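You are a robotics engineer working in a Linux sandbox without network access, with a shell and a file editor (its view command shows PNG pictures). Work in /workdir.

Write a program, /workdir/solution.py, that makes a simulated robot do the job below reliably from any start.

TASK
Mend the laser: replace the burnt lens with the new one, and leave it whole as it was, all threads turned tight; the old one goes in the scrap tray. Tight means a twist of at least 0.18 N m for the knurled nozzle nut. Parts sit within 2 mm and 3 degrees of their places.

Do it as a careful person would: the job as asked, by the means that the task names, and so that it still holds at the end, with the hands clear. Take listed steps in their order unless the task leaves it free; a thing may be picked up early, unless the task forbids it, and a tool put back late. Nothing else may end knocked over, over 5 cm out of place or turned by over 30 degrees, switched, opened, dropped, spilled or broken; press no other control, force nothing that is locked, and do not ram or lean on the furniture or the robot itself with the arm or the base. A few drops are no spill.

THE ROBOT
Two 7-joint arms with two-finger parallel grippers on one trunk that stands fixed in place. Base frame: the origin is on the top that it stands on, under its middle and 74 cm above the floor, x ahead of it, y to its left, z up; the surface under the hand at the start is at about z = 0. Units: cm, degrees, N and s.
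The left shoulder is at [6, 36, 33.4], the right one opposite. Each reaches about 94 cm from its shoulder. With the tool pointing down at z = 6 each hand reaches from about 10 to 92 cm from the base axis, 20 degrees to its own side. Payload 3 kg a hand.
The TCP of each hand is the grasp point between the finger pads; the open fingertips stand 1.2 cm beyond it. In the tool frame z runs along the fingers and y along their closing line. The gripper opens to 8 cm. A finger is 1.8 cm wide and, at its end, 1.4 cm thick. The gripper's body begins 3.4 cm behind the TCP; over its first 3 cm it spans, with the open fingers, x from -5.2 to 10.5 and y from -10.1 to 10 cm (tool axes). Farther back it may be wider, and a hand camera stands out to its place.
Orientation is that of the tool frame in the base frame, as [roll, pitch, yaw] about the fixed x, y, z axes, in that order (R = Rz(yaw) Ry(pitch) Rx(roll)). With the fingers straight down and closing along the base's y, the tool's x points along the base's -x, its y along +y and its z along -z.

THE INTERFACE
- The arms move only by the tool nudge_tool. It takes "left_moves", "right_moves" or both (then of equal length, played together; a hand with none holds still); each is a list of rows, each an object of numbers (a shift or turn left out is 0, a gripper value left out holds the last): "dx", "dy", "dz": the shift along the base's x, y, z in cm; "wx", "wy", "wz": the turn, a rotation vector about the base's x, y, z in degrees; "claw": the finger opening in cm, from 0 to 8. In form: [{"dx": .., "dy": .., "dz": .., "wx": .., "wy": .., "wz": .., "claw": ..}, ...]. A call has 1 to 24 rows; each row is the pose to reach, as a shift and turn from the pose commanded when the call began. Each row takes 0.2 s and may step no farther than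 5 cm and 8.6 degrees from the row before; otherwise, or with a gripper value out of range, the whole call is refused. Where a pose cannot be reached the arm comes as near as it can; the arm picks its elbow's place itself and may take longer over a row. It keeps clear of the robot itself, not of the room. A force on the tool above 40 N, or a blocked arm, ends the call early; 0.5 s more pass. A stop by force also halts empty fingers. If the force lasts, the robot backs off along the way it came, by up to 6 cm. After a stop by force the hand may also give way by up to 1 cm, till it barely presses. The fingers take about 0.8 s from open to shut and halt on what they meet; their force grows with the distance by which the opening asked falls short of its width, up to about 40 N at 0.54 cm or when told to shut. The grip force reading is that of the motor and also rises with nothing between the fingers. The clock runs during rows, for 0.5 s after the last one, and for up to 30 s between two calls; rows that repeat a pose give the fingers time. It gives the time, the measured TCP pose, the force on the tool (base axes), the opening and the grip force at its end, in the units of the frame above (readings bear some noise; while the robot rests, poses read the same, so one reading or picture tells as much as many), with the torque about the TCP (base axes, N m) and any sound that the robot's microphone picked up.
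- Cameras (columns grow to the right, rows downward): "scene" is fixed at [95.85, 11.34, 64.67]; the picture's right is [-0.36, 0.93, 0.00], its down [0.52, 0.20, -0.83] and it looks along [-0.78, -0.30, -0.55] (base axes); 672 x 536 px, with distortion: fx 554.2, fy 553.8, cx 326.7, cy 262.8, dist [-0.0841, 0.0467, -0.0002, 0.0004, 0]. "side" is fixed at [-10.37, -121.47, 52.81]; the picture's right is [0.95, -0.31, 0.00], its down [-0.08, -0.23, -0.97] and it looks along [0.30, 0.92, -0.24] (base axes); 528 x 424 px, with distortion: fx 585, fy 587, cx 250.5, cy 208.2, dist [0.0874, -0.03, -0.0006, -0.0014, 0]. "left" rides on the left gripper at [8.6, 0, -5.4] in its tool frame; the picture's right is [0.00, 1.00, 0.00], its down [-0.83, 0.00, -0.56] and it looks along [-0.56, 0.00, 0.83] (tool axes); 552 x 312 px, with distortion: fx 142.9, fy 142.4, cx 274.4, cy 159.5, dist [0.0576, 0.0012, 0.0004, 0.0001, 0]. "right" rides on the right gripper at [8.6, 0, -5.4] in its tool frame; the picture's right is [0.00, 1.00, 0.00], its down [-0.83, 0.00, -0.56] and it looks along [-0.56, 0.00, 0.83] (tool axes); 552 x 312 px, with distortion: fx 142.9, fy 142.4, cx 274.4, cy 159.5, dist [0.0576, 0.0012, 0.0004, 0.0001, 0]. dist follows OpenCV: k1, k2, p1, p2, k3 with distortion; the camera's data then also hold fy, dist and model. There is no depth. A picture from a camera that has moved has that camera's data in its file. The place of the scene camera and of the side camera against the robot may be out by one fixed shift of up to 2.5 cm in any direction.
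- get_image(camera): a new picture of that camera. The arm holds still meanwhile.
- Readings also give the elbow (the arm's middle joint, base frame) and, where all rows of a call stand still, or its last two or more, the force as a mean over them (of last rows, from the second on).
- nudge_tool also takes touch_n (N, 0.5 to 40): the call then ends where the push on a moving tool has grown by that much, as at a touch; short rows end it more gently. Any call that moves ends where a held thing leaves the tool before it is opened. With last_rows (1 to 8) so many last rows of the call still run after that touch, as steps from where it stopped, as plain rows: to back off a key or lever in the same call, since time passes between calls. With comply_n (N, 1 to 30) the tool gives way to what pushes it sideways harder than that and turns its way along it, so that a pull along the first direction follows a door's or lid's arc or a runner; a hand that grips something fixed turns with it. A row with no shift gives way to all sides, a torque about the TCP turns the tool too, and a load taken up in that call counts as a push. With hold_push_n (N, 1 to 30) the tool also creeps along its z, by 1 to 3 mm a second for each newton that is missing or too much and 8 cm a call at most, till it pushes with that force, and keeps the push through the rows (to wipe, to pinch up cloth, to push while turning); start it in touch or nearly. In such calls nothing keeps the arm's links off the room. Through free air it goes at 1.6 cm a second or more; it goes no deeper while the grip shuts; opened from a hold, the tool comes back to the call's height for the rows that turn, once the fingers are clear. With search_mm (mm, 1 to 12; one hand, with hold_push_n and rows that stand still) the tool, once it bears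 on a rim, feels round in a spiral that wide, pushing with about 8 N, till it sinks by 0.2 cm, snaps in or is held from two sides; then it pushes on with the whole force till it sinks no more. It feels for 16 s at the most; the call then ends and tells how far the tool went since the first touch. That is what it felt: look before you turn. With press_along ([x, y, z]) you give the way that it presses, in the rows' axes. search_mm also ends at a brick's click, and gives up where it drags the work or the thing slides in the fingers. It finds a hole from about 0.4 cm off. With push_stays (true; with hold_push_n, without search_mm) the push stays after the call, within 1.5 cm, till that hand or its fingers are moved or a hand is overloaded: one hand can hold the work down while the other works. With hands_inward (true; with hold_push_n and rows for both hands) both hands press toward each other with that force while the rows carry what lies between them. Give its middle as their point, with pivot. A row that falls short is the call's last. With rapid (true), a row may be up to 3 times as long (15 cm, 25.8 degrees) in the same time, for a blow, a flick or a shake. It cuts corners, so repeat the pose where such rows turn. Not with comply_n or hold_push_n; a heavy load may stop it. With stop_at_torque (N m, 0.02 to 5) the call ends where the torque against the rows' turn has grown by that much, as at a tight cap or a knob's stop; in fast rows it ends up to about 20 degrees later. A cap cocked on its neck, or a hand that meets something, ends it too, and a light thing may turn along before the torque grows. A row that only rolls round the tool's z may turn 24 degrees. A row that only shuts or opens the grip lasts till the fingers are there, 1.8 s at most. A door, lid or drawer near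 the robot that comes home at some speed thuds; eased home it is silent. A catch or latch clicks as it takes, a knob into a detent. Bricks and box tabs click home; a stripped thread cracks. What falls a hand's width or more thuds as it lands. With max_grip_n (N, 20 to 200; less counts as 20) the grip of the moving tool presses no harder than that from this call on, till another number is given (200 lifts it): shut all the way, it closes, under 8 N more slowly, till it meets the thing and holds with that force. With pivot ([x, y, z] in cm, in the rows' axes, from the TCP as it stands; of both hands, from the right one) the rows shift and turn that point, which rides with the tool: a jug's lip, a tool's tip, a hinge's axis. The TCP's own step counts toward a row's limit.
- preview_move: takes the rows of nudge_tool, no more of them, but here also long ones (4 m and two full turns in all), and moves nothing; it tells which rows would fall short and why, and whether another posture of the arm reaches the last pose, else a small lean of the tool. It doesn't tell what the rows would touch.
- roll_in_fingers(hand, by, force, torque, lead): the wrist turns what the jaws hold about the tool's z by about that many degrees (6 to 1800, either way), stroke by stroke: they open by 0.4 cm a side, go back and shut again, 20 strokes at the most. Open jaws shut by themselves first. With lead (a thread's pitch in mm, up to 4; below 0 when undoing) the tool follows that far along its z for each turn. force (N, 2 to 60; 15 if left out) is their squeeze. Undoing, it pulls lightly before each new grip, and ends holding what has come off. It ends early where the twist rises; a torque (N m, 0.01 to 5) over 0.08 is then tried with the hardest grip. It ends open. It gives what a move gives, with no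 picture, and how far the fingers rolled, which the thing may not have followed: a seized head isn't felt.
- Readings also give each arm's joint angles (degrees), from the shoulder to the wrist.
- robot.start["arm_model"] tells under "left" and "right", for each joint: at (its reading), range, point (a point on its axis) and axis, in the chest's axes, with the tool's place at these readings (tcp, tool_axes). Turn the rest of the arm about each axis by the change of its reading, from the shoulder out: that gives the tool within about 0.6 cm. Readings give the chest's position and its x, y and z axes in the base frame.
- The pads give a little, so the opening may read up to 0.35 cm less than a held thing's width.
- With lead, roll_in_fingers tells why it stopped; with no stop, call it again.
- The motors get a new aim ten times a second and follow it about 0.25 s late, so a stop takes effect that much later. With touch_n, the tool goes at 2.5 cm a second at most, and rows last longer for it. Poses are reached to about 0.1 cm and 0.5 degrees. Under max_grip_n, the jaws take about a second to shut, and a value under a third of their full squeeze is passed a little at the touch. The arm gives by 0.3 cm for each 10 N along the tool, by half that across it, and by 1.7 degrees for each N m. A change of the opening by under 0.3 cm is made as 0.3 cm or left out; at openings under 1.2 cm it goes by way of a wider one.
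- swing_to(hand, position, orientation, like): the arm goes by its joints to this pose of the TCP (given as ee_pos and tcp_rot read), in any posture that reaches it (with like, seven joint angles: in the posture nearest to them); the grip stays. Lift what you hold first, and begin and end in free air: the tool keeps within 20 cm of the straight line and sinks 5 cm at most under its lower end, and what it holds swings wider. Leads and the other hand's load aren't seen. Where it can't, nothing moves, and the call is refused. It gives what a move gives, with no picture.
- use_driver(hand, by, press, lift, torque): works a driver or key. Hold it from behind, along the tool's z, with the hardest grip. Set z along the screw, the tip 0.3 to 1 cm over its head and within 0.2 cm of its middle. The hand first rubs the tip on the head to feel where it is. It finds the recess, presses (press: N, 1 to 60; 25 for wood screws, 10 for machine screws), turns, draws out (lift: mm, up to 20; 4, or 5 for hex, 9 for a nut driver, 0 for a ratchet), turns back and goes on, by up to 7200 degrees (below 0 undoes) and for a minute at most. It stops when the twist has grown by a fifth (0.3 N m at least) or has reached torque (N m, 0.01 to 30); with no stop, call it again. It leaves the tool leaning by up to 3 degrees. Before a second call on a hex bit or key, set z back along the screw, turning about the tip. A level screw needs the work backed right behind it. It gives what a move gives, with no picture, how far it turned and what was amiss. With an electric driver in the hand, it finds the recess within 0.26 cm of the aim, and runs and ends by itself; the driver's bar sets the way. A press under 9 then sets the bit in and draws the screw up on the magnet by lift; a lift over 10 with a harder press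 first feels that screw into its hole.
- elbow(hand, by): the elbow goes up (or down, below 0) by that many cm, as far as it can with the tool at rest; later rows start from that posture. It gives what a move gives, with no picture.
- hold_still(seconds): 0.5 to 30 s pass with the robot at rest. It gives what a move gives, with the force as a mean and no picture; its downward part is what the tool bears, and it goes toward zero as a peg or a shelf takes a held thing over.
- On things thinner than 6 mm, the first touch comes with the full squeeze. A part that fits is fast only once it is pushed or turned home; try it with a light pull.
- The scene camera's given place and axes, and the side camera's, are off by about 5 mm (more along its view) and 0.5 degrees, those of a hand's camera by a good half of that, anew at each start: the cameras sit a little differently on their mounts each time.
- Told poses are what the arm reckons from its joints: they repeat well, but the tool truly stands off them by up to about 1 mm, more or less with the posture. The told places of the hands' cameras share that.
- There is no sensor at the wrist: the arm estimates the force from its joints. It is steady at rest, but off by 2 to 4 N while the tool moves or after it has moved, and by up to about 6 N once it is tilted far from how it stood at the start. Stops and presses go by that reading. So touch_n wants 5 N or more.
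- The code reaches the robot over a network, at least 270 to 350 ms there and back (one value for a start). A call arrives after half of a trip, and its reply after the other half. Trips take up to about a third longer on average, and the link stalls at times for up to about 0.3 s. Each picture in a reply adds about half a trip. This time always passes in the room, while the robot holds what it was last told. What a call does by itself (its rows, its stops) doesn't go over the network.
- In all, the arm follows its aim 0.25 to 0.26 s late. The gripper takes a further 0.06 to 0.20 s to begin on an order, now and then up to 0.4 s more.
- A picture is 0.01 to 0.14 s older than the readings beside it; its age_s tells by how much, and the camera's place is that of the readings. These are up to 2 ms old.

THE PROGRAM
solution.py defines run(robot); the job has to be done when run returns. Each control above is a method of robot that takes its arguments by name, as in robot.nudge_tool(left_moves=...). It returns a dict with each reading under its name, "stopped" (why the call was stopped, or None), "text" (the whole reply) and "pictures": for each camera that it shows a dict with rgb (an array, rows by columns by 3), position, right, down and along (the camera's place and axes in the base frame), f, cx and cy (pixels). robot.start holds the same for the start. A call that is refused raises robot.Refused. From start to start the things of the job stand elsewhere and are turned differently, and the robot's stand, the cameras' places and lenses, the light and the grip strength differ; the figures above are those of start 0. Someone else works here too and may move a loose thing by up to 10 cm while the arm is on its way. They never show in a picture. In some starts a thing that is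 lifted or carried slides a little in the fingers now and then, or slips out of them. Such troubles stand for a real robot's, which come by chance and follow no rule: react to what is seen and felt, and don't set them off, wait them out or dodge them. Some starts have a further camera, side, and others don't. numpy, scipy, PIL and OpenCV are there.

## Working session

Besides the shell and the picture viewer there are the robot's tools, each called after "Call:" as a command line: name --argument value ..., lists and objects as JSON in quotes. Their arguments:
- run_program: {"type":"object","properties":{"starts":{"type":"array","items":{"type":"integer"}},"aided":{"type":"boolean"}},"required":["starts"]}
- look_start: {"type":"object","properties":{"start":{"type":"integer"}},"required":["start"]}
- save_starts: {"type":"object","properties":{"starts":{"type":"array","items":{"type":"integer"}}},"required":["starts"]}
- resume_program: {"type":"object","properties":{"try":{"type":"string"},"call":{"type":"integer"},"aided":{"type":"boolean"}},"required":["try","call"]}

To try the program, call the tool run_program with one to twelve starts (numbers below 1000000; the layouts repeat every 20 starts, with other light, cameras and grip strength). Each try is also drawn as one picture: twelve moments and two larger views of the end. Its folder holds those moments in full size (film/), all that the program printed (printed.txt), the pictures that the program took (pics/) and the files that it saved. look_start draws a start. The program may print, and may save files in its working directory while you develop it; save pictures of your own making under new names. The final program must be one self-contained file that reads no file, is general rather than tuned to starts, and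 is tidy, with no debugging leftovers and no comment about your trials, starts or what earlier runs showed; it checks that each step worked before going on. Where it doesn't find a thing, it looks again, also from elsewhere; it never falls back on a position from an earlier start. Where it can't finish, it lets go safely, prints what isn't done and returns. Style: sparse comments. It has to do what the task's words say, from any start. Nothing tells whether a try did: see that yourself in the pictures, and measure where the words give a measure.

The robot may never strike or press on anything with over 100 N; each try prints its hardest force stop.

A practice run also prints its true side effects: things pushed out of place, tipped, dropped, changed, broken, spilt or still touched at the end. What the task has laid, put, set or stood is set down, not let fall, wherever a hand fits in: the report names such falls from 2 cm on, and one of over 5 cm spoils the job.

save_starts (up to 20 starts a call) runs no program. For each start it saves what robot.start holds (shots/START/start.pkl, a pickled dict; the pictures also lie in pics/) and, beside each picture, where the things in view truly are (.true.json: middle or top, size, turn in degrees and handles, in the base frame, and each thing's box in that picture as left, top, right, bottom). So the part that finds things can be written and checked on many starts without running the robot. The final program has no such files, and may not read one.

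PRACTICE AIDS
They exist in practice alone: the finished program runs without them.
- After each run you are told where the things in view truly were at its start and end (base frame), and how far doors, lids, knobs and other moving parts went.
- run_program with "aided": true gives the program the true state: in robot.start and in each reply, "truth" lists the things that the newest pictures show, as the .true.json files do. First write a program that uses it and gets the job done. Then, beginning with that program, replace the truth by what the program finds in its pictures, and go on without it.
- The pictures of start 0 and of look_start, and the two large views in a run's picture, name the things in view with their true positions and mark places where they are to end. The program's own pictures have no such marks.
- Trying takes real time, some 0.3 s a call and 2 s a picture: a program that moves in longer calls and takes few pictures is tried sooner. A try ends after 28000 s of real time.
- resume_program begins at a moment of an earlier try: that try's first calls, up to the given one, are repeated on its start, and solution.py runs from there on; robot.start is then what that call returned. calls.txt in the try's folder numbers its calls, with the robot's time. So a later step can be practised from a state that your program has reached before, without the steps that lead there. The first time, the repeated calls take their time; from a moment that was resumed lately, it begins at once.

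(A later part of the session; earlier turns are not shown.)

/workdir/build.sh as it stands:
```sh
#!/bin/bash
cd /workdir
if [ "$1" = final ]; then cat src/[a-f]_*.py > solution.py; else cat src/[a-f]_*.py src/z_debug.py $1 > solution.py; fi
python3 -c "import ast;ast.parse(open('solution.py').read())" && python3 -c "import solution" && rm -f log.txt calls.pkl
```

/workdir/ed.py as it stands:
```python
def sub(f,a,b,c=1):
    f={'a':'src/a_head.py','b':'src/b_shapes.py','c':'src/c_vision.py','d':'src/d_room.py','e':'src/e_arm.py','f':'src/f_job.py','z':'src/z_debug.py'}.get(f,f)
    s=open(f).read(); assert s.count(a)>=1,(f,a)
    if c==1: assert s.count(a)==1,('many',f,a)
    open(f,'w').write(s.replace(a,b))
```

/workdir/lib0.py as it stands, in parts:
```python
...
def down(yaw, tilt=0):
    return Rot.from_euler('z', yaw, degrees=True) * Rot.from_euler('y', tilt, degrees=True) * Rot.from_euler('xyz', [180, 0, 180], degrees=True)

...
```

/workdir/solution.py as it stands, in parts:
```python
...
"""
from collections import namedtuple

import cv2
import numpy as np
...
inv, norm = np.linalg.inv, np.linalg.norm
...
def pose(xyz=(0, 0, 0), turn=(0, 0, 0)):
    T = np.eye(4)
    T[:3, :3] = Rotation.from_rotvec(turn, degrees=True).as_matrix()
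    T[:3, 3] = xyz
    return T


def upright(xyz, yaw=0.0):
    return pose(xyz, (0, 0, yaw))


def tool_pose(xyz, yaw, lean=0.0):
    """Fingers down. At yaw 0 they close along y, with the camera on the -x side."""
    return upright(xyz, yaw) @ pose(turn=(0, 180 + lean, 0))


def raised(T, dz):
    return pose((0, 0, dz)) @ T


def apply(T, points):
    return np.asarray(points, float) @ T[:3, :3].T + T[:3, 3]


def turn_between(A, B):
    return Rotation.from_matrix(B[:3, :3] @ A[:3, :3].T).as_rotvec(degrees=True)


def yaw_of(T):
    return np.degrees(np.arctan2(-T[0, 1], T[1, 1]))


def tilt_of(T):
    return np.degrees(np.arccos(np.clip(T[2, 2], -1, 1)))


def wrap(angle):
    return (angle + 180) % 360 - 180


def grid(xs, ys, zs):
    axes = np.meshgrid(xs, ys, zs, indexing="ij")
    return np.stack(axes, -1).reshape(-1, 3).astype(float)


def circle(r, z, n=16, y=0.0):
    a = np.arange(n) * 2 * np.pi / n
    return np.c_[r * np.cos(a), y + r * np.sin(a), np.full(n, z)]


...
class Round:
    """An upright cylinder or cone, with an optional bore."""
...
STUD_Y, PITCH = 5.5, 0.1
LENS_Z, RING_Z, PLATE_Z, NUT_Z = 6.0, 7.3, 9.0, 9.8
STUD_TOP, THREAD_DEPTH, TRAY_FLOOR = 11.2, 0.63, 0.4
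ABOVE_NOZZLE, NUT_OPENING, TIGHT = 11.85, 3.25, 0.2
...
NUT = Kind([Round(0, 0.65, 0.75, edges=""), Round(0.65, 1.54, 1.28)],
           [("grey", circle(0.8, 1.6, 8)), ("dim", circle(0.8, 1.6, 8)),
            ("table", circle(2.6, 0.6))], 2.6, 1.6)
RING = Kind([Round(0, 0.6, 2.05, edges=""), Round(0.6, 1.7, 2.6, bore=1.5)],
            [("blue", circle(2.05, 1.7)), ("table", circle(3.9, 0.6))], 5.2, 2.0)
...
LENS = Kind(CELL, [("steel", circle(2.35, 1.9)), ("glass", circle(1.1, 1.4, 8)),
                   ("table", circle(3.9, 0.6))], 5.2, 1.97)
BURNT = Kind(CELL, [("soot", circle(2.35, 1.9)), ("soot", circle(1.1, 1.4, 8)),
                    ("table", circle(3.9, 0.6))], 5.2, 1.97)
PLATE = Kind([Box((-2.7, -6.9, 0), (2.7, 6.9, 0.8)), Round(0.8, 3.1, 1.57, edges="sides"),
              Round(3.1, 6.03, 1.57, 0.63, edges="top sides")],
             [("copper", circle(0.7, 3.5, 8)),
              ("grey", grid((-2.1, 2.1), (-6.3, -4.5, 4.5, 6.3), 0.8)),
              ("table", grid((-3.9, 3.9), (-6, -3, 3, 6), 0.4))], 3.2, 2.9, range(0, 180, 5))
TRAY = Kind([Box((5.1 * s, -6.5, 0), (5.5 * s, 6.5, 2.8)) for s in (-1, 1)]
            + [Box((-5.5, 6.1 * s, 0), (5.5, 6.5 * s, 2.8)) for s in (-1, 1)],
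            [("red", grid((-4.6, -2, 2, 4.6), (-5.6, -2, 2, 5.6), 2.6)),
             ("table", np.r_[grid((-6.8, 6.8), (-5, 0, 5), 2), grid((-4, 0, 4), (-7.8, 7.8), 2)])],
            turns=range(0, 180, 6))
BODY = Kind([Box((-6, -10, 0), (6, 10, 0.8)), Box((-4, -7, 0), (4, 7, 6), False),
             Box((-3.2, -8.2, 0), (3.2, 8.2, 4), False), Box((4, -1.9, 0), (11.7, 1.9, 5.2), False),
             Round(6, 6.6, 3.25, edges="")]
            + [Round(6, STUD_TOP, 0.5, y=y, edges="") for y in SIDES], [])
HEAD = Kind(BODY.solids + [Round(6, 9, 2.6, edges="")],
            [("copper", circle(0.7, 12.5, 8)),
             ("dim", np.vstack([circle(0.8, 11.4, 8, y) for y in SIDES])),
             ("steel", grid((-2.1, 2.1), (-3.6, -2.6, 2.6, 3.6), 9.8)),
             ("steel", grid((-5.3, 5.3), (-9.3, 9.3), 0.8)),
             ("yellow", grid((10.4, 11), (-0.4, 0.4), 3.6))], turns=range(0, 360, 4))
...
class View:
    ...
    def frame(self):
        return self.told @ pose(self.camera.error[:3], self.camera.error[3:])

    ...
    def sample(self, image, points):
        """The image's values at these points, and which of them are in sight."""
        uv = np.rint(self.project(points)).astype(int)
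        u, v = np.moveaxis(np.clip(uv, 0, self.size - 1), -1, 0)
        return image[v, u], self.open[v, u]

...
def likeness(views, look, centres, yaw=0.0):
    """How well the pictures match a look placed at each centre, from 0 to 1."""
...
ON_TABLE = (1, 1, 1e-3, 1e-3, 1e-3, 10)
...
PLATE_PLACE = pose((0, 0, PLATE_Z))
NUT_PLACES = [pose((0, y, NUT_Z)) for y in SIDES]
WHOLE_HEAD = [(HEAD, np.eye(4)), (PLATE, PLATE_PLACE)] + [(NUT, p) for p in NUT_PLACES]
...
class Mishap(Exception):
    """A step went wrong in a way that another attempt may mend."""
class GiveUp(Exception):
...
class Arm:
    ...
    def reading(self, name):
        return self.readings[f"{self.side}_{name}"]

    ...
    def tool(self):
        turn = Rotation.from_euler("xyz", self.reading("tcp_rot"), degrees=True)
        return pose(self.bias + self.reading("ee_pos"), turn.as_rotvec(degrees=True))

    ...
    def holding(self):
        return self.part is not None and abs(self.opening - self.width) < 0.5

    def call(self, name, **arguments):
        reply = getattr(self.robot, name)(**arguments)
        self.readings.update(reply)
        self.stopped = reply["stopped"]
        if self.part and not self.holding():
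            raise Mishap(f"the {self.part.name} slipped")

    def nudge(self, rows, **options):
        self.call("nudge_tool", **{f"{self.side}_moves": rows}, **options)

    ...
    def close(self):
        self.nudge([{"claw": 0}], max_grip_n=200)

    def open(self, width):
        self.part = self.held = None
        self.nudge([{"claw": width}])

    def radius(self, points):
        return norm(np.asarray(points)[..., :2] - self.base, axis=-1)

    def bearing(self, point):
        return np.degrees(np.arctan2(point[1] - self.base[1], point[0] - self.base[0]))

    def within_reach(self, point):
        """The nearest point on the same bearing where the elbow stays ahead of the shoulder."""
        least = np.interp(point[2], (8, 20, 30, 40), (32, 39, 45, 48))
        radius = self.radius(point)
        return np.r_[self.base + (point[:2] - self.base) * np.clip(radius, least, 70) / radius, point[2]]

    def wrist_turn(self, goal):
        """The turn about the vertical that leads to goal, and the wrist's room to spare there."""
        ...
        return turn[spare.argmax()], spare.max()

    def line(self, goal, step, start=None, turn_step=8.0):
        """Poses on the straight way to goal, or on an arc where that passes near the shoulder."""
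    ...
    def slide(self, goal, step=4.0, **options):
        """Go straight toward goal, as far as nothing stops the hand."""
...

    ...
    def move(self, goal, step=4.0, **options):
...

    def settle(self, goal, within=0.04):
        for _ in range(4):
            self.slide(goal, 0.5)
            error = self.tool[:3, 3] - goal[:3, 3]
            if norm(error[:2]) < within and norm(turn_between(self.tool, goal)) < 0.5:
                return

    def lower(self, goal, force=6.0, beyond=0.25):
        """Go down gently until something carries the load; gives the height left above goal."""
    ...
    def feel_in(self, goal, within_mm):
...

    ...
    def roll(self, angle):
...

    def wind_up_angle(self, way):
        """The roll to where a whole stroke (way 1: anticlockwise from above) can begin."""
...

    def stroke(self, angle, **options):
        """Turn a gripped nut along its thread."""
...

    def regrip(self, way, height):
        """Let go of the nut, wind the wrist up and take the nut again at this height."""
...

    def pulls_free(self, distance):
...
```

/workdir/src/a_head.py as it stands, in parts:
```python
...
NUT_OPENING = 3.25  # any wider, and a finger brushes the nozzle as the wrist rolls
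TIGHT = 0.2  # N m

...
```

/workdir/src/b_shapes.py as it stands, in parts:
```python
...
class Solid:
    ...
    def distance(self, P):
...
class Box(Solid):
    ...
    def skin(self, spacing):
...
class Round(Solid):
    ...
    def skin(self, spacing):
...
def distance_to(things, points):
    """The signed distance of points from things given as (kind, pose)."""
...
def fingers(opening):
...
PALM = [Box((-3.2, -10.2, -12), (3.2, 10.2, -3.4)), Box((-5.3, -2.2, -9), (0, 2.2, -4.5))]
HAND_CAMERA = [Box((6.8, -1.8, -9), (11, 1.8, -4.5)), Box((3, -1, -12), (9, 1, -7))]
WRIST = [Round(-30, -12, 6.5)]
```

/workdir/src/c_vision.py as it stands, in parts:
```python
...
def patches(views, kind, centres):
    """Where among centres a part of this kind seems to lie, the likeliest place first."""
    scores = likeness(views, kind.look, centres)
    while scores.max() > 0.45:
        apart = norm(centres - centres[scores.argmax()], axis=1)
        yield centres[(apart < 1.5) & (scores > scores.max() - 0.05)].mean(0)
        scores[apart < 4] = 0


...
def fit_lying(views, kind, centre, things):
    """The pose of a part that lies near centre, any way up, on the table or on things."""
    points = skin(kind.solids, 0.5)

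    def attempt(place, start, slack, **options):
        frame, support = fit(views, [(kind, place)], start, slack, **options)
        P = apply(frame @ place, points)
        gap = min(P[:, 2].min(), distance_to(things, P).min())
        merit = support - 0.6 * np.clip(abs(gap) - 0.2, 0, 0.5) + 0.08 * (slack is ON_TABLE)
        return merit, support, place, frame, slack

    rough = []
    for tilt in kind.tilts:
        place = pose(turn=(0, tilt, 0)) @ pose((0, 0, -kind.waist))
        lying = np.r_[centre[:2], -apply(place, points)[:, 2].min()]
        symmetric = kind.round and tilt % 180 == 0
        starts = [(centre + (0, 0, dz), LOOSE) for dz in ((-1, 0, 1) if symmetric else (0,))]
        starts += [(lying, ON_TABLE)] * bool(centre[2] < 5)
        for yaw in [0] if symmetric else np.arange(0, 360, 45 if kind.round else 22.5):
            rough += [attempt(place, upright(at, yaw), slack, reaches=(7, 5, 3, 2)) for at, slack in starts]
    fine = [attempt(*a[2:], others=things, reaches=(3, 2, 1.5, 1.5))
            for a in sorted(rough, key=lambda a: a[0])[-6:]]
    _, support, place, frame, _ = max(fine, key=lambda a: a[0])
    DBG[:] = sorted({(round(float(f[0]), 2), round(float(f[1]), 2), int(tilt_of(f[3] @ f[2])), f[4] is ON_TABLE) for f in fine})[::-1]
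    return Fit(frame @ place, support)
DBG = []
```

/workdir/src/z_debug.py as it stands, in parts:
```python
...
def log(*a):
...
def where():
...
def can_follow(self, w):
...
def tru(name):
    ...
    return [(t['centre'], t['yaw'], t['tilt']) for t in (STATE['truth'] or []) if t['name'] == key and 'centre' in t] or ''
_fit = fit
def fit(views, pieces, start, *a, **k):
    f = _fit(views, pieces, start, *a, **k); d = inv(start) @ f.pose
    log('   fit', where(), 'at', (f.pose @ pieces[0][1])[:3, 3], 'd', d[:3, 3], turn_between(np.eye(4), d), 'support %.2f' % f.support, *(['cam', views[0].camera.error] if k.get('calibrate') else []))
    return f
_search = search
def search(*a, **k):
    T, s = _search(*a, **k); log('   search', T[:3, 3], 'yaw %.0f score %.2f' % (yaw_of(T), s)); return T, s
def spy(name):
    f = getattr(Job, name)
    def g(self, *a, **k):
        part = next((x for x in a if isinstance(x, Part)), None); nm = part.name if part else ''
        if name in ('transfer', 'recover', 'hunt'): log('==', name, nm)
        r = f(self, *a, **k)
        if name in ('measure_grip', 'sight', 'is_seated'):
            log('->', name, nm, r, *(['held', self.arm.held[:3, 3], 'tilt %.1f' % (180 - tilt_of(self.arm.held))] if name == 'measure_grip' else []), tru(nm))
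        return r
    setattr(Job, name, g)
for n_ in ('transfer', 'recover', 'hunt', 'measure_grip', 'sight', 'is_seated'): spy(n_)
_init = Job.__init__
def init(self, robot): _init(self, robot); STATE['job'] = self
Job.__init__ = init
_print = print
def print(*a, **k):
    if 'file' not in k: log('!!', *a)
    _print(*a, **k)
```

```bash
cd /workdir; cat > src/d_room.py <<'E'
# ---------------------------------------------------------------- free space

class Room:
    """Where the table is bare, and how far any point is from the things on it."""

    CELL, FAR = 0.5, 3.0
    CORNER, SHAPE = np.array([-15.0, -65.0, 0.0]), (180, 260, 64)

    def __init__(self):
        self.bare = np.zeros(self.SHAPE[:2], bool)
        self.axes = [c + self.CELL * np.arange(n) for c, n in zip(self.CORNER, self.SHAPE)]
        self.leeway = self.distance = None

    def note(self, view):
        floor = grid(self.axes[0], self.axes[1], 0)
        table, seen = view.sample(view.colours["table"], floor)
        eye = view.frame()[:3, 3]
        steep = norm(floor[:, :2] - eye[:2], axis=1) < 2.2 * eye[2]
        self.bare |= ((table > 0.5) & seen & steep).reshape(self.bare.shape)

    def build(self, things, explained):
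        """things are obstacles; whatever else hides the table, explained aside, is taken as a mound."""
        known = np.full(self.SHAPE, self.FAR, np.float32)
        covered = np.zeros(self.SHAPE[:2], bool)
        for (kind, T), in_the_way in [(t, True) for t in things] + [(t, False) for t in explained]:
            P = apply(T, skin(kind.solids))
            near = [np.nonzero((a > lo - self.FAR) & (a < hi + self.FAR))[0]
                    for a, lo, hi in zip(self.axes, P.min(0), P.max(0))]
            d = distance_to([(kind, T)], grid(*(a[i] for a, i in zip(self.axes, near))))
            d = d.reshape([len(i) for i in near])
            covered[np.ix_(*near[:2])] |= (d < 0.2).any(2)
            if in_the_way:
                known[np.ix_(*near)] = np.minimum(known[np.ix_(*near)], d)
        spread = ndimage.distance_transform_edt
        level = self.bare | (spread(~covered) * self.CELL < 1.6)
        labels = ndimage.label(ndimage.binary_opening(level, iterations=2))[0]
        unknown = ndimage.binary_opening(labels != np.bincount(labels.ravel())[1:].argmax() + 1)
        self.leeway = (spread(~unknown) - spread(unknown)) * self.CELL
        s, z = self.leeway[..., None], self.axes[2]
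        mounds = np.maximum(np.maximum(s, z - 27), (z - 2.5 + 1.8 * s) / np.hypot(1, 1.8))
        self.distance = np.minimum(known, mounds.astype(np.float32))

    def lookup(self, field, points):
        index = np.moveaxis((points - self.CORNER) / self.CELL, -1, 0)[:field.ndim]
        return ndimage.map_coordinates(field, index, order=1, mode="nearest")

    def clearance(self, points):
        """The least distance over the last axis of points."""
        return self.lookup(self.distance, points).min(-1)

    def deep_in_mound(self, points):
        return self.lookup(self.leeway, points) < -3.5


E
cat > src/f_job.py <<'E'
# ---------------------------------------------------------------- the job

class Part:
    """A loose thing. place is its pose in the head; pose is where it was last known to be."""

    def __init__(self, name, kind, place=None, entry=0.0):
        self.name, self.kind, self.place, self.entry = name, kind, place, entry
        self.pose = None
        self.fitted = False
        self.grips_tried = []

    def waist(self):
        return apply(self.pose, (0, 0, self.kind.waist))

    def stands(self):
        return tilt_of(self.pose) < 0.5 and abs(self.pose[2, 3]) < 0.05


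class Job:
    def __init__(self, robot):
        readings = dict(robot.start)
        self.robot = robot
        self.arms = [Arm(robot, side, readings) for side in ("left", "right")]
        self.arm = self.main = None
        self.room = Room()
        self.head = None
        self.nuts = [Part("nozzle nut", NUT, place, STUD_TOP - NUT_Z) for place in NUT_PLACES]
        self.plate = Part("gas nozzle", PLATE, PLATE_PLACE, STUD_TOP - PLATE_Z)
        self.ring = Part("pressure ring", RING, pose((0, 0, RING_Z)), 0.6)
        self.burnt = Part("burnt lens", BURNT, pose((0, 0, LENS_Z)), 0.6)
        self.lens = Part("new lens", LENS, pose((0, 0, LENS_Z)), 0.6)
        self.tray = Part("scrap tray", TRAY)
        self.parts = self.nuts + [self.plate, self.ring, self.burnt, self.lens, self.tray]

    def steps(self):
        yield "find the laser head, the new lens and the scrap tray", self.survey
        for part in self.nuts + [self.plate, self.ring]:
            yield f"take off the {part.name}", lambda p=part: self.transfer(p, self.main, self.park)
        yield "put the burnt lens in the scrap tray", self.scrap
        for part in [self.lens, self.ring, self.plate] + self.nuts[::-1]:
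            yield f"fit the {part.name}", lambda p=part: self.transfer(p, self.main, self.install)
        yield "check the head", self.finish

    # ---- getting about

    def other(self, arm):
        return self.arms[arm is self.arms[0]]

    def use(self, arm):
        """Make arm the working one, with the other out of its way."""
        if arm is not self.arm:
            idle = self.other(arm)
            idle.rise_to(32)
            rest = Arm.REST[idle.side]
            idle.move(tool_pose(rest, idle.bearing(rest)), 4.8)
            self.arm = arm

    def look(self):
        view = self.arm.look()
        self.room.note(view)
        return view

    def obstacles(self, but=None):
        parts = [p for p in self.parts if p.pose is not None and p is not but]
        return [(BODY, self.head)] + [(p.kind, p.pose) for p in parts]

    def map_room(self, but=None):
        known = but is not None and but.pose is not None
        self.room.build(self.obstacles(but), [(but.kind, but.pose)] if known else [])

    def hand_points(self, opening):
        arm = self.arm
        load = [apply(arm.held, skin(arm.part.kind.solids, 0.6))] if arm.part else []
        return np.vstack([skin(fingers(opening), 0.8), HAND_SKIN] + load)

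    def route(self, goal):
        """Waypoints of the lowest clear way to goal: up, across, down."""
        start = self.arm.tool
        points = self.hand_points(self.arm.opening)
        ends = [self.room.clearance(apply(T, points)) for T in (start, goal)]
        margin = np.clip(min(ends) - 0.1, 0.9, 1.6)
        for height in np.arange(min(start[2, 3], goal[2, 3]), 36, 1.0):
            up, over = (raised(T, max(height - T[2, 3], 0)) for T in (start, goal))
            across = [up] + self.arm.line(over, 1.5, up)
            if all(self.room.clearance(apply(T, points)) >= margin for T in across):
                break
        return [up] * bool(height > start[2, 3]) + [over] + [goal] * bool(height > goal[2, 3])

    def travel(self, goal):
        for T in self.route(goal):
            self.arm.move(T, 3.0 if self.arm.part else 4.5)
        if not self.arm.part:
            self.arm.lift_elbow()

    def handiest(self, point, yaws):
        return max((tool_pose(point, yaw) for yaw in yaws), key=lambda T: self.arm.wrist_turn(T)[1])

    def awkwardness(self, T):
        """How near a pose brings the arm to its limits, the other arm or the middle post."""
        arm = self.arm
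        wrist, spare = apply(T, (0, 0, -25)), arm.wrist_turn(T)[1]
        if spare < 12 or not 28 < arm.radius(wrist) < 82:
            return np.inf
        return (0.25 * max(25 - self.other(arm).radius(wrist), 0) + 0.25 * max(17 - norm(wrist[:2]), 0)
                + 0.02 * max(45 - spare, 0))

    def first_reachable(self, options, hover):
        """The cheapest of (cost, tool pose, ...) that the arm can get to from above."""
        tried = []
        for cost, T, *rest in sorted(options, key=lambda option: option[0]):
            if cost == np.inf or len(tried) == 20:
                break
            if not any(alike(T, other) for other in tried):
                tried.append(T)
                if self.arm.can_follow(self.route(raised(T, hover)) + [T]):
                    return T, *rest
        return None

    # ---- finding things

    def overviews(self, around=None):
        """Pairs of opposite pictures, first over a point and then over the whole bench."""
        arm = self.arm
        places = [(32, 0, 40), (24, -14, 32), (34, 18, 32), (40, -26, 34), (18, 4, 32)]
        if around is not None:
            places.insert(0, (around[0], around[1], 30))
        for place in places:
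            place = arm.within_reach(np.array(place, float))
            goal = tool_pose(place, arm.bearing(place) + 45 * arm.wrist_sign)
            self.rise_clear()
            if arm.can_follow([goal]):
                arm.move(goal)
                arm.lift_elbow()
                first = self.look()
                arm.roll(-180 * arm.wrist_sign)
                yield [first, self.look()]

    def rise_clear(self):
        self.arm.rise_to(30)

    def close_views(self, part, point):
        """Three pictures from round a point, taken as near as the hand can turn there."""
        arm = self.arm
        self.map_room(part)
        hand = self.hand_points(arm.opening)[::2]
        sweep = np.vstack([apply(tool_pose((0, 0, 0), yaw), hand) for yaw in range(0, 360, 30)])
        shifts = np.vstack([np.zeros((1, 3)), circle(5, 0, 8), circle(10, 0, 8)])
        options = []
        for shift in shifts:
            for height in np.arange(7, 24, 1.5):
                place = arm.within_reach(point + shift + (0, 0, height))
                if self.room.clearance(place + sweep) >= 1.3:
                    goal = tool_pose(place, arm.bearing(place) + 75 * arm.wrist_sign)
                    options.append((height + norm((place - point)[:2]) + 6 * self.awkwardness(goal), goal))
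                    break
        for _, goal in sorted(options, key=lambda option: option[0])[:8]:
            turned = [goal @ pose(turn=(0, 0, k * 120 * arm.wrist_sign)) for k in (1, 2)]
            if arm.can_follow(self.route(goal) + turned):
                self.travel(goal)
                views = [self.look()]
                for _ in turned:
                    arm.roll(-120 * arm.wrist_sign)
                    views.append(self.look())
                return views
        return []

    def resting_places(self, part):
        """Where the waist of a loose part may be: on the table, in the tray or on the head."""
        self.map_room(part)
        table = grid(np.arange(-12, 72, 0.5), np.arange(-60, 60, 0.5), part.kind.waist)
        above = apply(self.head, grid(np.arange(-9, 13, 0.5), np.arange(-11, 11.1, 0.5), np.arange(2, 15)))
        above = above[distance_to(self.obstacles(part), above) < part.kind.waist + 1.8]
        centres = np.r_[table[~self.room.deep_in_mound(table)], above]
        centres = centres[distance_to(self.obstacles(part), centres) > 0.2]
        for twin in self.nuts if part.kind is NUT else []:
            if twin is not part:
                centres = centres[norm(centres - twin.waist(), axis=1) > 2.3]
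        return centres

    def examine(self, part, point, far_views=()):
        """Set the part's pose if a close look shows it near a point."""
        views = self.close_views(part, point) or far_views
        centres = self.resting_places(part)
        centres = centres[norm((centres - point)[:, :2], axis=1) < 5]
        for centre in islice(patches(views, part.kind, centres), 2):
            T, support = fit_lying(views, part.kind, centre, self.obstacles(part))
            if support > 0.53:
                part.pose, part.fitted = T, False
                return True
        return False

    def hunt(self, part, views=None):
        examined = []
        around = None if part.pose is None else part.waist()
        for views in chain([views] if views else [], self.overviews(around)):
            for point in islice(patches(views, part.kind, self.resting_places(part)), 3):
                if all(norm(point - other) > 2 for other in examined):
                    examined.append(point)
                    if self.examine(part, point, views):
                        return
        raise GiveUp(f"the {part.name} is nowhere to be seen")

    def follow(self, part):
        """Correct the pose of an upright part from one picture; False if it is not there."""
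        view, kind = self.look(), part.kind
        slack = ON_TABLE[:5] + (1e-3 if kind.round else 5,)
        fits = [fit([view], [(kind, np.eye(4))], pose(shift) @ part.pose, slack, self.obstacles(part))
                for shift in np.r_[np.zeros((1, 3)), circle(0.5, 0, 4)]]
        T, support = max(fits, key=lambda found: found.support)
        if support < 0.55 or norm((T - part.pose)[:3, 3]) > 1.0:
            return False
        part.pose = T
        return True

    def find_tray(self, views):
        T, score = search(views, TRAY, (30, 0), 48)
        if score > 0.6:
            self.tray.pose = T
        return score > 0.6

    def hunt_tray(self):
        around = None if self.tray.pose is None else self.tray.pose[:3, 3]
        if not any(self.find_tray(views) for views in self.overviews(around)):
            raise GiveUp("the scrap tray is nowhere to be seen")

    def survey(self):
        self.use(self.arms[0])
        for views in self.overviews():
            self.head, score = search(views, HEAD, (30, 0), 48)
            if score > 0.65:
                break
        else:
            raise GiveUp("the laser head is nowhere to be seen")
        self.head = fit(views, WHOLE_HEAD, self.head, reaches=(3, 2, 1.5)).pose
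        self.note_fitted(self.parts[:5])
        self.main = min(self.arms, key=lambda arm: abs(arm.radius(self.head[:3, 3]) - 50))
        self.use(self.main)
        views += self.calibrate()
        if not self.find_tray(views):
            self.hunt_tray()
        self.hunt(self.lens, views)

    def note_fitted(self, parts):
        for part in parts:
            part.pose, part.fitted = self.head @ part.place, True

    def calibrate(self):
        """Opposite views of the head give its place and the camera's mounting error together."""
        arm = self.arm
        self.map_room()
        middle = self.handiest(apply(self.head, (0, 0, 19)), yaw_of(self.head) + np.array([-90, 90]))
        self.travel(middle @ pose(turn=(0, 0, 89)))
        views = [self.look()]
        for _ in range(2):
            arm.roll(89)
            views.append(self.look())
        self.head, support = fit(views, WHOLE_HEAD, self.head, calibrate=True,
                                 reaches=(6, 4, 3, 2, 1.5, 1.5))
        if support < 0.6:
            raise GiveUp("the laser head does not look as expected")
        self.note_fitted(self.parts[:5])
        arm.open(NUT_OPENING)
        close_up = tool_pose(apply(self.nuts[0].pose, (0, 0, 3.6)), yaw_of(arm.tool))
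        arm.move(raised(close_up, 19 - close_up[2, 3]))
        arm.move(close_up, 2.0)
        views.append(arm.look())
        arm.roll(-178)
        views.append(arm.look())
        self.head = fit(views, WHOLE_HEAD, self.head, calibrate=True, reaches=(3, 2, 1.5, 1.5)).pose
        self.note_fitted(self.parts[:5])
        return views[:3]

    def measure_grip(self, part, sideways):
        """Update how the part sits in the fingers: sideways, or else how far it has slid down."""
        arm = self.arm
        view = arm.look()
        spin = 1e-3 if part.kind.round else 5
        likely = (0.6, 0.15, 1e-3, 1e-3, 1e-3, spin) if sideways else (1e-3, 0.15, 0.6, 1e-3, 1e-3, spin)
        narrow, wide = (fit([view], [(part.kind, arm.held)], view.tool, slack, reaches=(7, 5, 3, 2, 1.5, 1.5))
                        for slack in (likely, (0.6, 0.15, 0.6, 0.3, 12, spin)))
        T, support = wide if wide.support > narrow.support + 0.15 else narrow
        if support < 0.45:
            raise Mishap(f"the {part.name} is not where it should be in the fingers")
        arm.held = inv(view.tool) @ T @ arm.held

    def is_seated(self, part, view):
        place = self.head @ part.place
        slack = (0.3, 0.3, 0.3, 3, 3, 1e-3 if part.kind.round else 3)
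        T, support = fit([view], [(part.kind, np.eye(4))], place, slack, self.obstacles(part),
                         reaches=(4, 3, 2, 1.5))
        error = inv(place) @ T
        return support > 0.45 and norm(error[:3, 3]) < 0.3 and tilt_of(error) < 3.5

    # ---- taking things

    def transfer(self, part, arm, put):
        """Take a part from wherever it is until put has dealt with it."""
        upset = False
        for _ in range(14):
            try:
                if upset:
                    self.recover(part)
                upset = False
                self.use(arm)
                if part.fitted:
                    self.take_out(part)
                elif not self.pick_up(part):
                    self.relay(part)
                    continue
                if put(part):
                    return
            except Mishap as mishap:
                print(f"{mishap}; trying again")
                upset = True
        raise GiveUp(f"the {part.name} could not be handled")

    def relay(self, part):
        """Have the other arm bring a part that this one cannot get at."""
        self.use(self.other(self.arm))
        if not self.pick_up(part):
            raise GiveUp(f"there is no clear way to the {part.name}")
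        self.park(part, self.arms)

    def recover(self, part):
        arm = self.arm
        if arm.holding():
            arm.move(raised(arm.tool, 3), 0.5, touch_n=15)
            self.park(part)
            return
        if arm.part:
            part.pose = upright(arm.tool[:3, 3] * (1, 1, 0))
        arm.open(max(arm.opening, part.kind.width + 0.65))
        arm.slide(raised(arm.tool, 4), 2.0)
        seat = self.head @ part.place
        if norm((seat - arm.tool)[:2, 3]) < 2 and self.is_seated(part, self.look()):
            self.note_fitted([part])
            return
        self.hunt(part)
        error = inv(seat) @ part.pose
        threaded = part.kind is NUT and error[2, 3] < THREAD_DEPTH + 0.3
        if norm(error[:2, 3]) < 0.3 and tilt_of(error) < 6 and (threaded or abs(error[2, 3]) < 0.3):
            self.note_fitted([part])

    def grip(self, part, least_width):
        arm = self.arm
        arm.close()
        if not least_width < arm.opening < part.kind.width + 0.25:
            raise Mishap(f"the fingers missed the {part.name}")
        self.note_held(part)

    def note_held(self, part):
        arm, kind = self.arm, part.kind
        arm.part, arm.held, arm.width = part, inv(arm.tool) @ part.pose, arm.opening
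        if kind.round and arm.holds_squarely():
            waist = apply(arm.held, (0, 0, kind.waist)) * (1, 0, 1)
            arm.held = pose(waist, (0, 180 - righting_lean(arm.held), 0)) @ pose((0, 0, -kind.waist))

    def head_grip(self, part):
        """The tool's pose at a fitted part: across the head, clear of the studs, for lens and ring."""
        across = 0 if part.kind in (NUT, PLATE) else 90
        point = apply(self.head @ part.place, (0, 0, part.kind.grip_z))
        if part.kind is NUT:
            point[2] = ABOVE_NOZZLE
        return self.handiest(point, yaw_of(self.head) + across + np.array([0, 180]))

    def descend_onto(self, goal):
        arm = self.arm
        arm.move(raised(goal, 0.5), 0.5, touch_n=8)
        arm.move(goal, 0.15, touch_n=6)
        arm.settle(goal, 0.08)

    def approach_fitted(self, part):
        goal = self.head_grip(part)
        self.map_room()
        self.arm.spread(NUT_OPENING if part.kind is NUT else part.kind.width + 1.2)
        self.travel(raised(goal, part.pose[2, 3] + part.kind.height + 3.2 - goal[2, 3]))
        self.descend_onto(goal)

    def take_out(self, part):
        arm = self.arm
        self.approach_fitted(part)
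        if part.kind is NUT:
            self.unscrew(part)
        else:
            self.grip(part, part.kind.width - 0.35)
        part.fitted = False
        arm.move(raised(arm.tool, part.entry + (0.3 if part.kind is NUT else 1.8)), 0.4, touch_n=15)

    def unscrew(self, nut):
        arm = self.arm
        for rise in np.arange(1, 20) * PITCH * arm.STROKE / 360:
            arm.regrip(1, ABOVE_NOZZLE)
            arm.stroke(arm.STROKE)
            if rise > 0.9 * THREAD_DEPTH:
                nut.pose = raised(self.head @ nut.place, THREAD_DEPTH)
                self.note_held(nut)
                if arm.pulls_free(1.0):
                    return
        raise GiveUp("a nut does not come off")

    def grips(self, part):
        """Ways to take a loose part, as (cost, tool pose, width); the cheapest set it upright."""
        kind, axis, waist = part.kind, part.pose[:3, 2], part.waist()
        body = apply(part.pose, skin(kind.solids, 0.5))
        habit = yaw_of(self.head) + 90 if kind.round else yaw_of(part.pose)
        for lean in (0, -12, MIN_LEAN, 12, 25, 40):
            for yaw in np.arange(0, 360, 10) + (habit if tilt_of(part.pose) < 5 else yaw_of(part.pose)):
                T = tool_pose(waist, yaw, lean)
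                width, needed = kind.width, righting_lean(inv(T) @ part.pose)
                cost = 0.08 * abs(needed - np.clip(needed, MIN_LEAN, 60)) + 3 * (abs(needed) > 5)
                if abs(T[:3, 1] @ axis) > 0.25:
                    if not kind.round:
                        continue
                    width, cost = 2 * abs((body - waist) @ T[:3, 1]).max(), 14
                cost += 0.01 * abs(lean) + 0.002 * abs(wrap(2 * (yaw - habit))) + 2 * abs(T[:3, 1] @ axis)
                depth = (kind.grip_z - kind.waist) * abs(T[:3, 2] @ axis)
                lowest = apply(T, self.hand_points(width))[:, 2].min()
                depth = max(depth, (0.12 - lowest) / -T[2, 2])
                for shallower in (0, 0.5) if waist[2] > 2.8 or depth < 0.6 else (0,):
                    grip = T @ pose((0, 0, -depth - shallower))
                    if min(s.distance(apply(inv(grip), body)).min() for s in PALM + HAND_CAMERA) > 0.15:
                        yield cost + 2 * shallower, grip, width

    def plan_pick(self, part):
        """A clear, reachable grip and the opening for it, or None."""
        self.map_room(part)
        options = []
        for cost, T, width in self.grips(part):
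            cost += self.awkwardness(T) + 4 * sum(alike(T, other) for other in part.grips_tried)
            if cost == np.inf:
                continue
            palm = min(self.room.clearance(apply(raised(T, dz), HAND_SKIN)) for dz in (0, 2, 4.5, 8))
            for opening in (width + 1.5, width + 0.6) if palm > 0.25 else ():
                tips = min(self.room.clearance(apply(raised(T, dz), skin(fingers(opening), 0.6)))
                           for dz in (0, 1.5, 3))
                if tips > 0.1:
                    options.append((cost - min(palm, 2.5) - 1.5 * min(tips, 1) - opening + width, T, opening))
        return self.first_reachable(options, 4)

    def pick_up(self, part):
        arm, kind = self.arm, part.kind
        for looked_again in (False, True):
            plan = self.plan_pick(part)
            if plan is None:
                return False
            goal, opening = plan
            part.grips_tried.append(goal)
            expected = part.pose
            top = apply(expected, skin(kind.solids))[:, 2].max()
            arm.spread(opening)
            self.travel(raised(goal, top + 2.8 - goal[2, 3]))
            if not part.stands() or self.follow(part) or looked_again:
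                break
            self.hunt(part)
        self.descend_onto(part.pose @ inv(expected) @ goal)
        self.grip(part, kind.width - 0.35 if part.stands() else 1.2)
        part.grips_tried.clear()
        if part is not self.burnt and arm.holds_upright():
            self.measure_grip(part, sideways=True)
        arm.move(raised(arm.tool, 3), 0.5, touch_n=15)
        return True

    # ---- putting things down

    def setting_pose(self, lean):
        """The tool's pose that sets its load down at the origin, and how far the load then falls."""
        arm = self.arm
        T = tool_pose((0, 0, 0), 0, lean)
        load = apply(T @ arm.held, skin(arm.part.kind.solids, 0.5))[:, 2].min()
        lowest = min(apply(T, self.hand_points(arm.opening))[:, 2].min(), load)
        waist = apply(T @ arm.held, (0, 0, arm.part.kind.waist))
        return pose((-waist[0], -waist[1], -lowest)) @ T, load - lowest

    def plan_spot(self, part, arms, lean):
        """A tool pose that sets the held part on bare table, where arms can take it again."""
        arm, steep = self.arm, lean > 25
        setting = self.setting_pose(lean)[0]
        spots = grid(np.arange(10, 58, 2), np.arange(-44, 45, 2), 0)
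        spots = spots[self.room.clearance(spots[:, None] + circle(1.5, 0.5, 8)) > 2]
        cost = norm((spots - arm.tool[:3, 3])[:, :2], axis=1) + 3 * np.maximum(19 - norm(spots, axis=1), 0)
        for a in arms:
            cost += 6 * np.maximum((40 if steep else 35) - a.radius(spots), 0)
            cost += 6 * np.maximum(a.radius(spots) - 68, 0)
            cost += 3 * np.maximum(28 - self.other(a).radius(spots), 0)
        for thing in (self.lens, self.tray):
            if thing is not part and not thing.fitted:
                apart = norm(spots - thing.pose[:3, 3], axis=1)
                cost += 3 * np.maximum((15 if part is self.plate else 10) - apart, 0)
        hands = [apply(setting, self.hand_points(part.kind.width + 1.5))]
        hands += [apply(tool_pose((0, 0, part.kind.grip_z), 0, again), self.hand_points(8)[:-1:2])
                  for again in ([0, MIN_LEAN] if steep else [0])]
        points = np.vstack(hands)
        options = []
        for yaw in yaw_of(arm.tool) + np.arange(-180, 180, 20):
            inward = abs(wrap(yaw - np.array([arm.bearing(spot) for spot in spots])))
            some = np.nonzero((inward < 45) | (not steep))[0]
            some = some[np.argsort(cost[some])[:150]]
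            room = self.room.clearance(spots[some, None] + apply(upright((0, 0, 0), yaw), points[::2]))
            for i, clear in zip(some[room > 1.0], room[room > 1.0]):
                T = upright(spots[i], yaw) @ setting
                turn = 0.3 * inward[i] if steep else 0.08 * abs(arm.wrist_turn(T)[0])
                options.append((cost[i] - 6 * min(clear, 2.8) + turn + 6 * self.awkwardness(T), T))
        return self.first_reachable(options, 3)

    def set_down(self, part, goal, opening):
        arm = self.arm
        arm.move(raised(goal, 1.5), 0.5, touch_n=8)
        if arm.lower(goal, beyond=0.6) > 1.3:
            raise Mishap(f"something is under the {part.name}")
        part.pose = arm.tool @ arm.held
        arm.open(opening)
        arm.move(raised(arm.tool, max(part.kind.height - part.kind.grip_z + 2.5, 4.5)), 1.5)

    def park(self, part, arms=None):
        """Set the held part on the table, leaning to right it; tells whether it then stands."""
        arm = self.arm
        self.map_room(part)
        lean = present = righting_lean(inv(arm.tool))
        if arm.holds_squarely():
            lean = np.clip(righting_lean(arm.held), MIN_LEAN, 66)
            while lean > 45 and self.setting_pose(lean)[1] > 0.9:
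                lean -= 2
        plan = self.plan_spot(part, arms or [arm], lean) or self.plan_spot(part, [arm], present)
        if plan is None:
            raise GiveUp(f"there is no room to set the {part.name} down")
        level = tilt_of(plan[0] @ arm.held) < 3 and arm.holds_squarely()
        self.travel(raised(plan[0], 3))
        self.set_down(part, plan[0], part.kind.width + 1.5)
        if level:
            part.pose = upright(part.pose[:3, 3] * (1, 1, 0), yaw_of(part.pose))
        if not (level and self.follow(part) or self.examine(part, part.waist())):
            self.hunt(part)
        return tilt_of(part.pose) < 10

    def scrap(self):
        carrier = min(self.arms, key=lambda arm: abs(arm.radius(self.tray.pose[:3, 3]) - 58))
        if carrier.radius(self.head[:3, 3]) < 32:
            self.transfer(self.burnt, self.main, lambda part: self.park(part, self.arms))
        self.use(carrier)
        self.hunt_tray()
        self.transfer(self.burnt, carrier, self.discard)

    def plan_discard(self):
        arm = self.arm
        self.map_room(self.burnt)
        points = self.hand_points(BURNT.width + 0.7)
        options = []
        for lean in (0, 12, -12):
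            for yaw in yaw_of(self.tray.pose) + np.arange(0, 360, 15):
                for shift in grid((-1.5, 0, 1.5), (-1.5, 0, 1.5), TRAY_FLOOR):
                    T = upright(apply(self.tray.pose, shift), yaw) @ pose(turn=(0, lean, 0)) @ inv(arm.held)
                    T = raised(T, 2.6 * np.sin(np.radians(abs(lean))))
                    room = self.room.clearance(apply(raised(T, 1.2), points))
                    if room > 0.4:
                        turn = abs(arm.wrist_turn(T)[0])
                        options.append((0.15 * abs(lean) + 0.6 * self.awkwardness(T) - 2 * room
                                        + 0.2 * norm(shift) + 0.003 * turn, T))
        plan = self.first_reachable(options, 4)
        if plan is None:
            raise Mishap("there is no clear way into the scrap tray")
        return plan[0]

    def discard(self, part):
        arm, tray = self.arm, self.tray
        if tilt_of(arm.held) < 155 or not arm.holds_squarely():
            self.park(part)
            return False
        for _ in range(4):
            goal, expected = self.plan_discard(), tray.pose
            self.travel(raised(goal, 4))
            if not self.find_tray([self.look()]):
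                self.park(part)
                self.hunt_tray()
                return False
            if norm((tray.pose - expected)[:3, 3]) < 1.0:
                break
        else:
            raise Mishap("the scrap tray keeps being elsewhere")
        self.set_down(part, goal, part.kind.width + 0.7)
        part.pose = upright(np.r_[part.pose[:2, 3], TRAY_FLOOR])
        if not self.follow(part):
            self.hunt(part)
        x, y, z = apply(inv(tray.pose), part.waist())
        return abs(x) < 4 and abs(y) < 5 and z < 2

    # ---- rebuilding

    def install(self, part):
        arm = self.arm
        if not arm.holds_upright():
            self.park(part)
            return False
        place = self.head @ part.place
        if part.kind.round:
            place = upright(place[:3, 3], yaw_of(arm.tool if part.kind is NUT else self.head_grip(part)))
        if arm.wrist_turn(place @ inv(arm.held))[1] < 15:
            place = place @ upright((0, 0, 0), 180)
        rest = THREAD_DEPTH if part.kind is NUT else 0.0
        self.map_room(part)
        self.travel(raised(place @ inv(arm.held), part.entry + 1.8))
        for attempt in range(3):
            self.measure_grip(part, sideways=False)
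            if not arm.holds_upright():
                self.park(part)
                return False
            goal = tool_pose((place @ inv(arm.held))[:3, 3], yaw_of(place @ inv(arm.held)))
            arm.settle(raised(goal, part.entry + 0.3))
            gap = arm.lower(raised(goal, rest))
            if gap > 0.22:
                gap = arm.feel_in(raised(goal, rest), 2 + attempt)
                gap = arm.lower(raised(arm.tool, -gap)) if gap > 0.22 else gap
            if gap <= 0.22:
                break
            arm.move(raised(goal, part.entry + 1.8), 0.5)
        else:
            raise Mishap(f"the {part.name} does not go into its place")
        if part.kind is NUT:
            self.screw_on(part)
        else:
            arm.open(part.kind.width + 1.0)
        self.note_fitted([part])
        arm.move(raised(arm.tool, part.kind.height - part.kind.grip_z + 3.2), 1.0)
        if part.kind is NUT:
            arm.roll(arm.wrist_turn(self.head_grip(part))[0])
        if not self.is_seated(part, self.look()):
            raise Mishap(f"the {part.name} does not sit right")
        return True

    def screw_on(self, nut):
        arm = self.arm
        for _ in range(3):
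            arm.roll(arm.wind_up_angle(-1))
            arm.nudge([{"dz": -0.1}])
            start = arm.tool
            arm.stroke(-arm.STROKE)
            if not arm.pulls_free(0.5):
                break
            arm.lower(raised(arm.tool, start[2, 3] - arm.tool[2, 3]))
        else:
            raise Mishap("the nut's thread does not catch")
        arm.open(NUT_OPENING)
        self.note_fitted([nut])
        arm.settle(tool_pose(self.head_grip(nut)[:3, 3], yaw_of(arm.tool)), 0.06)
        for _ in range(int(360 * THREAD_DEPTH / PITCH / arm.STROKE) - 1):
            arm.regrip(-1, ABOVE_NOZZLE)
            arm.stroke(-arm.STROKE, stop_at_torque=3 * TIGHT)
        self.tighten()

    def tighten(self):
        """Turn on until the nut twice withstands the twist, read against the hand at ease."""
        arm, held_out = self.arm, 0
        for _ in range(14):
            arm.regrip(-1, ABOVE_NOZZLE)
            arm.stroke(-90 if held_out else -180, stop_at_torque=3 * TIGHT)
            loaded = arm.reading("wrist_torque")[2]
            arm.open(NUT_OPENING)
            held_out += loaded - arm.reading("wrist_torque")[2] >= TIGHT
            if held_out == 2:
                return
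        raise GiveUp("a nut does not come tight")

    def finish(self):
        """The first nut is tried again, since the second may have eased it."""
        nut = self.nuts[1]
        self.approach_fitted(nut)
        self.tighten()
        self.arm.move(raised(self.arm.tool, 7), 1.5)
        self.arm.roll(self.arm.wrist_turn(self.head_grip(nut))[0])
        view = self.look()
        for part in self.nuts + [self.plate]:
            if not self.is_seated(part, view):
                raise GiveUp(f"the {part.name} does not sit right")

    def let_go(self):
        arm = self.arm
        if arm is None:
            return
        try:
            if arm.holding():
                self.park(arm.part)
        except (Mishap, GiveUp, self.robot.Refused) as trouble:
            print(trouble)
        still_held, arm.part = arm.holding(), None
        if still_held:
            arm.slide(raised(arm.tool, 1.3 - arm.tool[2, 3]), 0.5, touch_n=8)
        arm.open(min(arm.opening + 0.7, 8))
        arm.slide(raised(arm.tool, max(26 - arm.tool[2, 3], 0)), 2.5)


def run(robot):
    job = Job(robot)
    steps = list(job.steps())
    for i, (_, step) in enumerate(steps):
        try:
            step()
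        except (Mishap, GiveUp, robot.Refused) as trouble:
            print(f"Stopped: {trouble}. Not done: " + "; ".join(name for name, _ in steps[i:]))
            break
    else:
        print("The lens is replaced and the head is whole and tight.")
    job.let_go()
E
cat > /tmp/p5.py <<'E'
exec(open('/workdir/ed.py').read())
sub('a','from collections import namedtuple\n','from collections import namedtuple\nfrom itertools import chain, islice\n')
sub('a','TIGHT = 0.2','MIN_LEAN = -22  # any farther, and the hand\'s camera meets the table\nTIGHT = 0.2')
sub('a','''def wrap(angle)''','''def righting_lean(held):
    """The tool's lean at which a thing with this pose in the tool frame stands upright."""
    return np.degrees(np.arctan2(held[0, 2], -held[2, 2]))


def alike(A, B):
    return norm((A - B)[:3, 3]) < 3 and norm(turn_between(A, B)) < 11 + 14 * (abs(A[2, 2] - B[2, 2]) < 0.01)


def wrap(angle)''')
sub('b','''WRIST = [Round(-30, -12, 6.5)]''','''HAND_SKIN = np.r_[skin(PALM + HAND_CAMERA), skin([Round(-30, -12, 6.5)], 3)]''')
sub('c','''    scores = likeness(views, kind.look, centres)
    while scores.max() > 0.45:''','''    scores = likeness(views, kind.look, centres) if views else np.zeros(0)
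    while scores.max(initial=0) > 0.45:''')
sub('c','''    DBG[:] = sorted({(round(float(f[0]), 2), round(float(f[1]), 2), int(tilt_of(f[3] @ f[2])), f[4] is ON_TABLE) for f in fine})[::-1]
''','')
sub('c','DBG = []\n','')
sub('e','''    def call(self, name''','''    def holds_squarely(self):
        """Whether the fingers close across the waist of the part, at right angles to its axis."""
        return abs(self.held[1, 2]) < 0.27 and abs(self.width - self.part.kind.width) < 0.35

    def holds_upright(self):
        return self.holds_squarely() and tilt_of(self.held) > 174 and norm(self.held[:2, 3]) < 0.5

    def call(self, name''')
sub('e','''    def radius(self''','''    def spread(self, width):
        if abs(self.opening - width) > 0.3:
            self.open(width)

    def lift_elbow(self):
        """Bring a drooping elbow back over the line from the shoulder to the hand."""
        out = np.radians(self.bearing(self.tool[:3, 3]))
        if abs((self.reading("elbow")[:2] - self.base) @ (-np.sin(out), np.cos(out))) > 10:
            self.call("elbow", hand=self.side, by=30)

    def radius(self''')
sub('e','''    def settle(self''','''    def rise_to(self, height):
        """Go up, and outward where the elbow would otherwise swing back."""
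        for level in (17, height):
            goal = raised(self.tool, level - self.tool[2, 3])
            if level == height:
                goal[:3, 3] = self.within_reach(goal[:3, 3]) if self.radius(goal[:3, 3]) < 40 else goal[:3, 3]
            if self.tool[2, 3] < level - 2:
                self.move(goal)

    def settle(self''')
sub('f','''    def rise_clear(self):
        self.arm.rise_to(30)

''','')
sub('f','self.rise_clear()','arm.rise_to(30)')
s=open('src/z_debug.py').read()
i=s.index('_fit = fit'); j=s.index('_init = Job')
s=s[:i]+'''_fit = fit
def fit(views, pieces, start, *a, **k):
    f = _fit(views, pieces, start, *a, **k); d = inv(start) @ f.pose; w = where()
    if not w.startswith(('attempt', '<listcomp><follow', 'follow')):
        log('   fit', w, 'at', (f.pose @ pieces[0][1])[:3, 3], 'd', d[:3, 3], turn_between(np.eye(4), d), 'support %.2f' % f.support, *(['cam', views[0].camera.error] if k.get('calibrate') else []))
    return f
_fl = fit_lying
def fit_lying(views, kind, centre, things):
    f = _fl(views, kind, centre, things); log('   lying', centre, '->', apply(f.pose, (0, 0, kind.height / 2)), 'tilt %.0f support %.2f' % (tilt_of(f.pose), f.support)); return f
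_search = search
def search(*a, **k):
    T, s = _search(*a, **k); log('   search', T[:3, 3], 'yaw %.0f score %.2f' % (yaw_of(T), s)); return T, s
def spy(name):
    f = getattr(Job, name)
    def g(self, *a, **k):
        part = next((x for x in a if isinstance(x, Part)), None); nm = part.name if part else ''
        if name in ('transfer', 'recover', 'hunt', 'relay'): log('==', name, nm)
        t = time.process_time(); r = f(self, *a, **k)
        if name in ('measure_grip', 'follow', 'is_seated', 'examine'):
            log('->', name, nm, r, *(['held', self.arm.held[:3, 3], 'tilt %.1f' % (180 - tilt_of(self.arm.held))] if name == 'measure_grip' else [part.pose[:3, 3]] if part.pose is not None else []), tru(nm))
        if name.startswith('plan'): log('->', name, nm, r is not None, 'cpu %.1f' % (time.process_time() - t))
        return r
    setattr(Job, name, g)
for n_ in ('transfer', 'recover', 'hunt', 'relay', 'measure_grip', 'follow', 'examine', 'is_seated', 'plan_pick', 'plan_spot', 'plan_discard'): spy(n_)
'''+s[j:]
s=s.replace("'tilt %.0f' % (wrap","'tilt %.0f' % (wrap")
open('src/z_debug.py','w').write(s)
E
python3 /tmp/p5.py; ./build.sh; python3 - <<'E'
import re
s=open('/workdir/solution.py').read()
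print(max(len(l) for l in s.split('# ======== development')[0].split('\n')))
E
python3 -m pyflakes solution.py 2>&1 | head
```

```text
110
python3.13: No module named pyflakes
```

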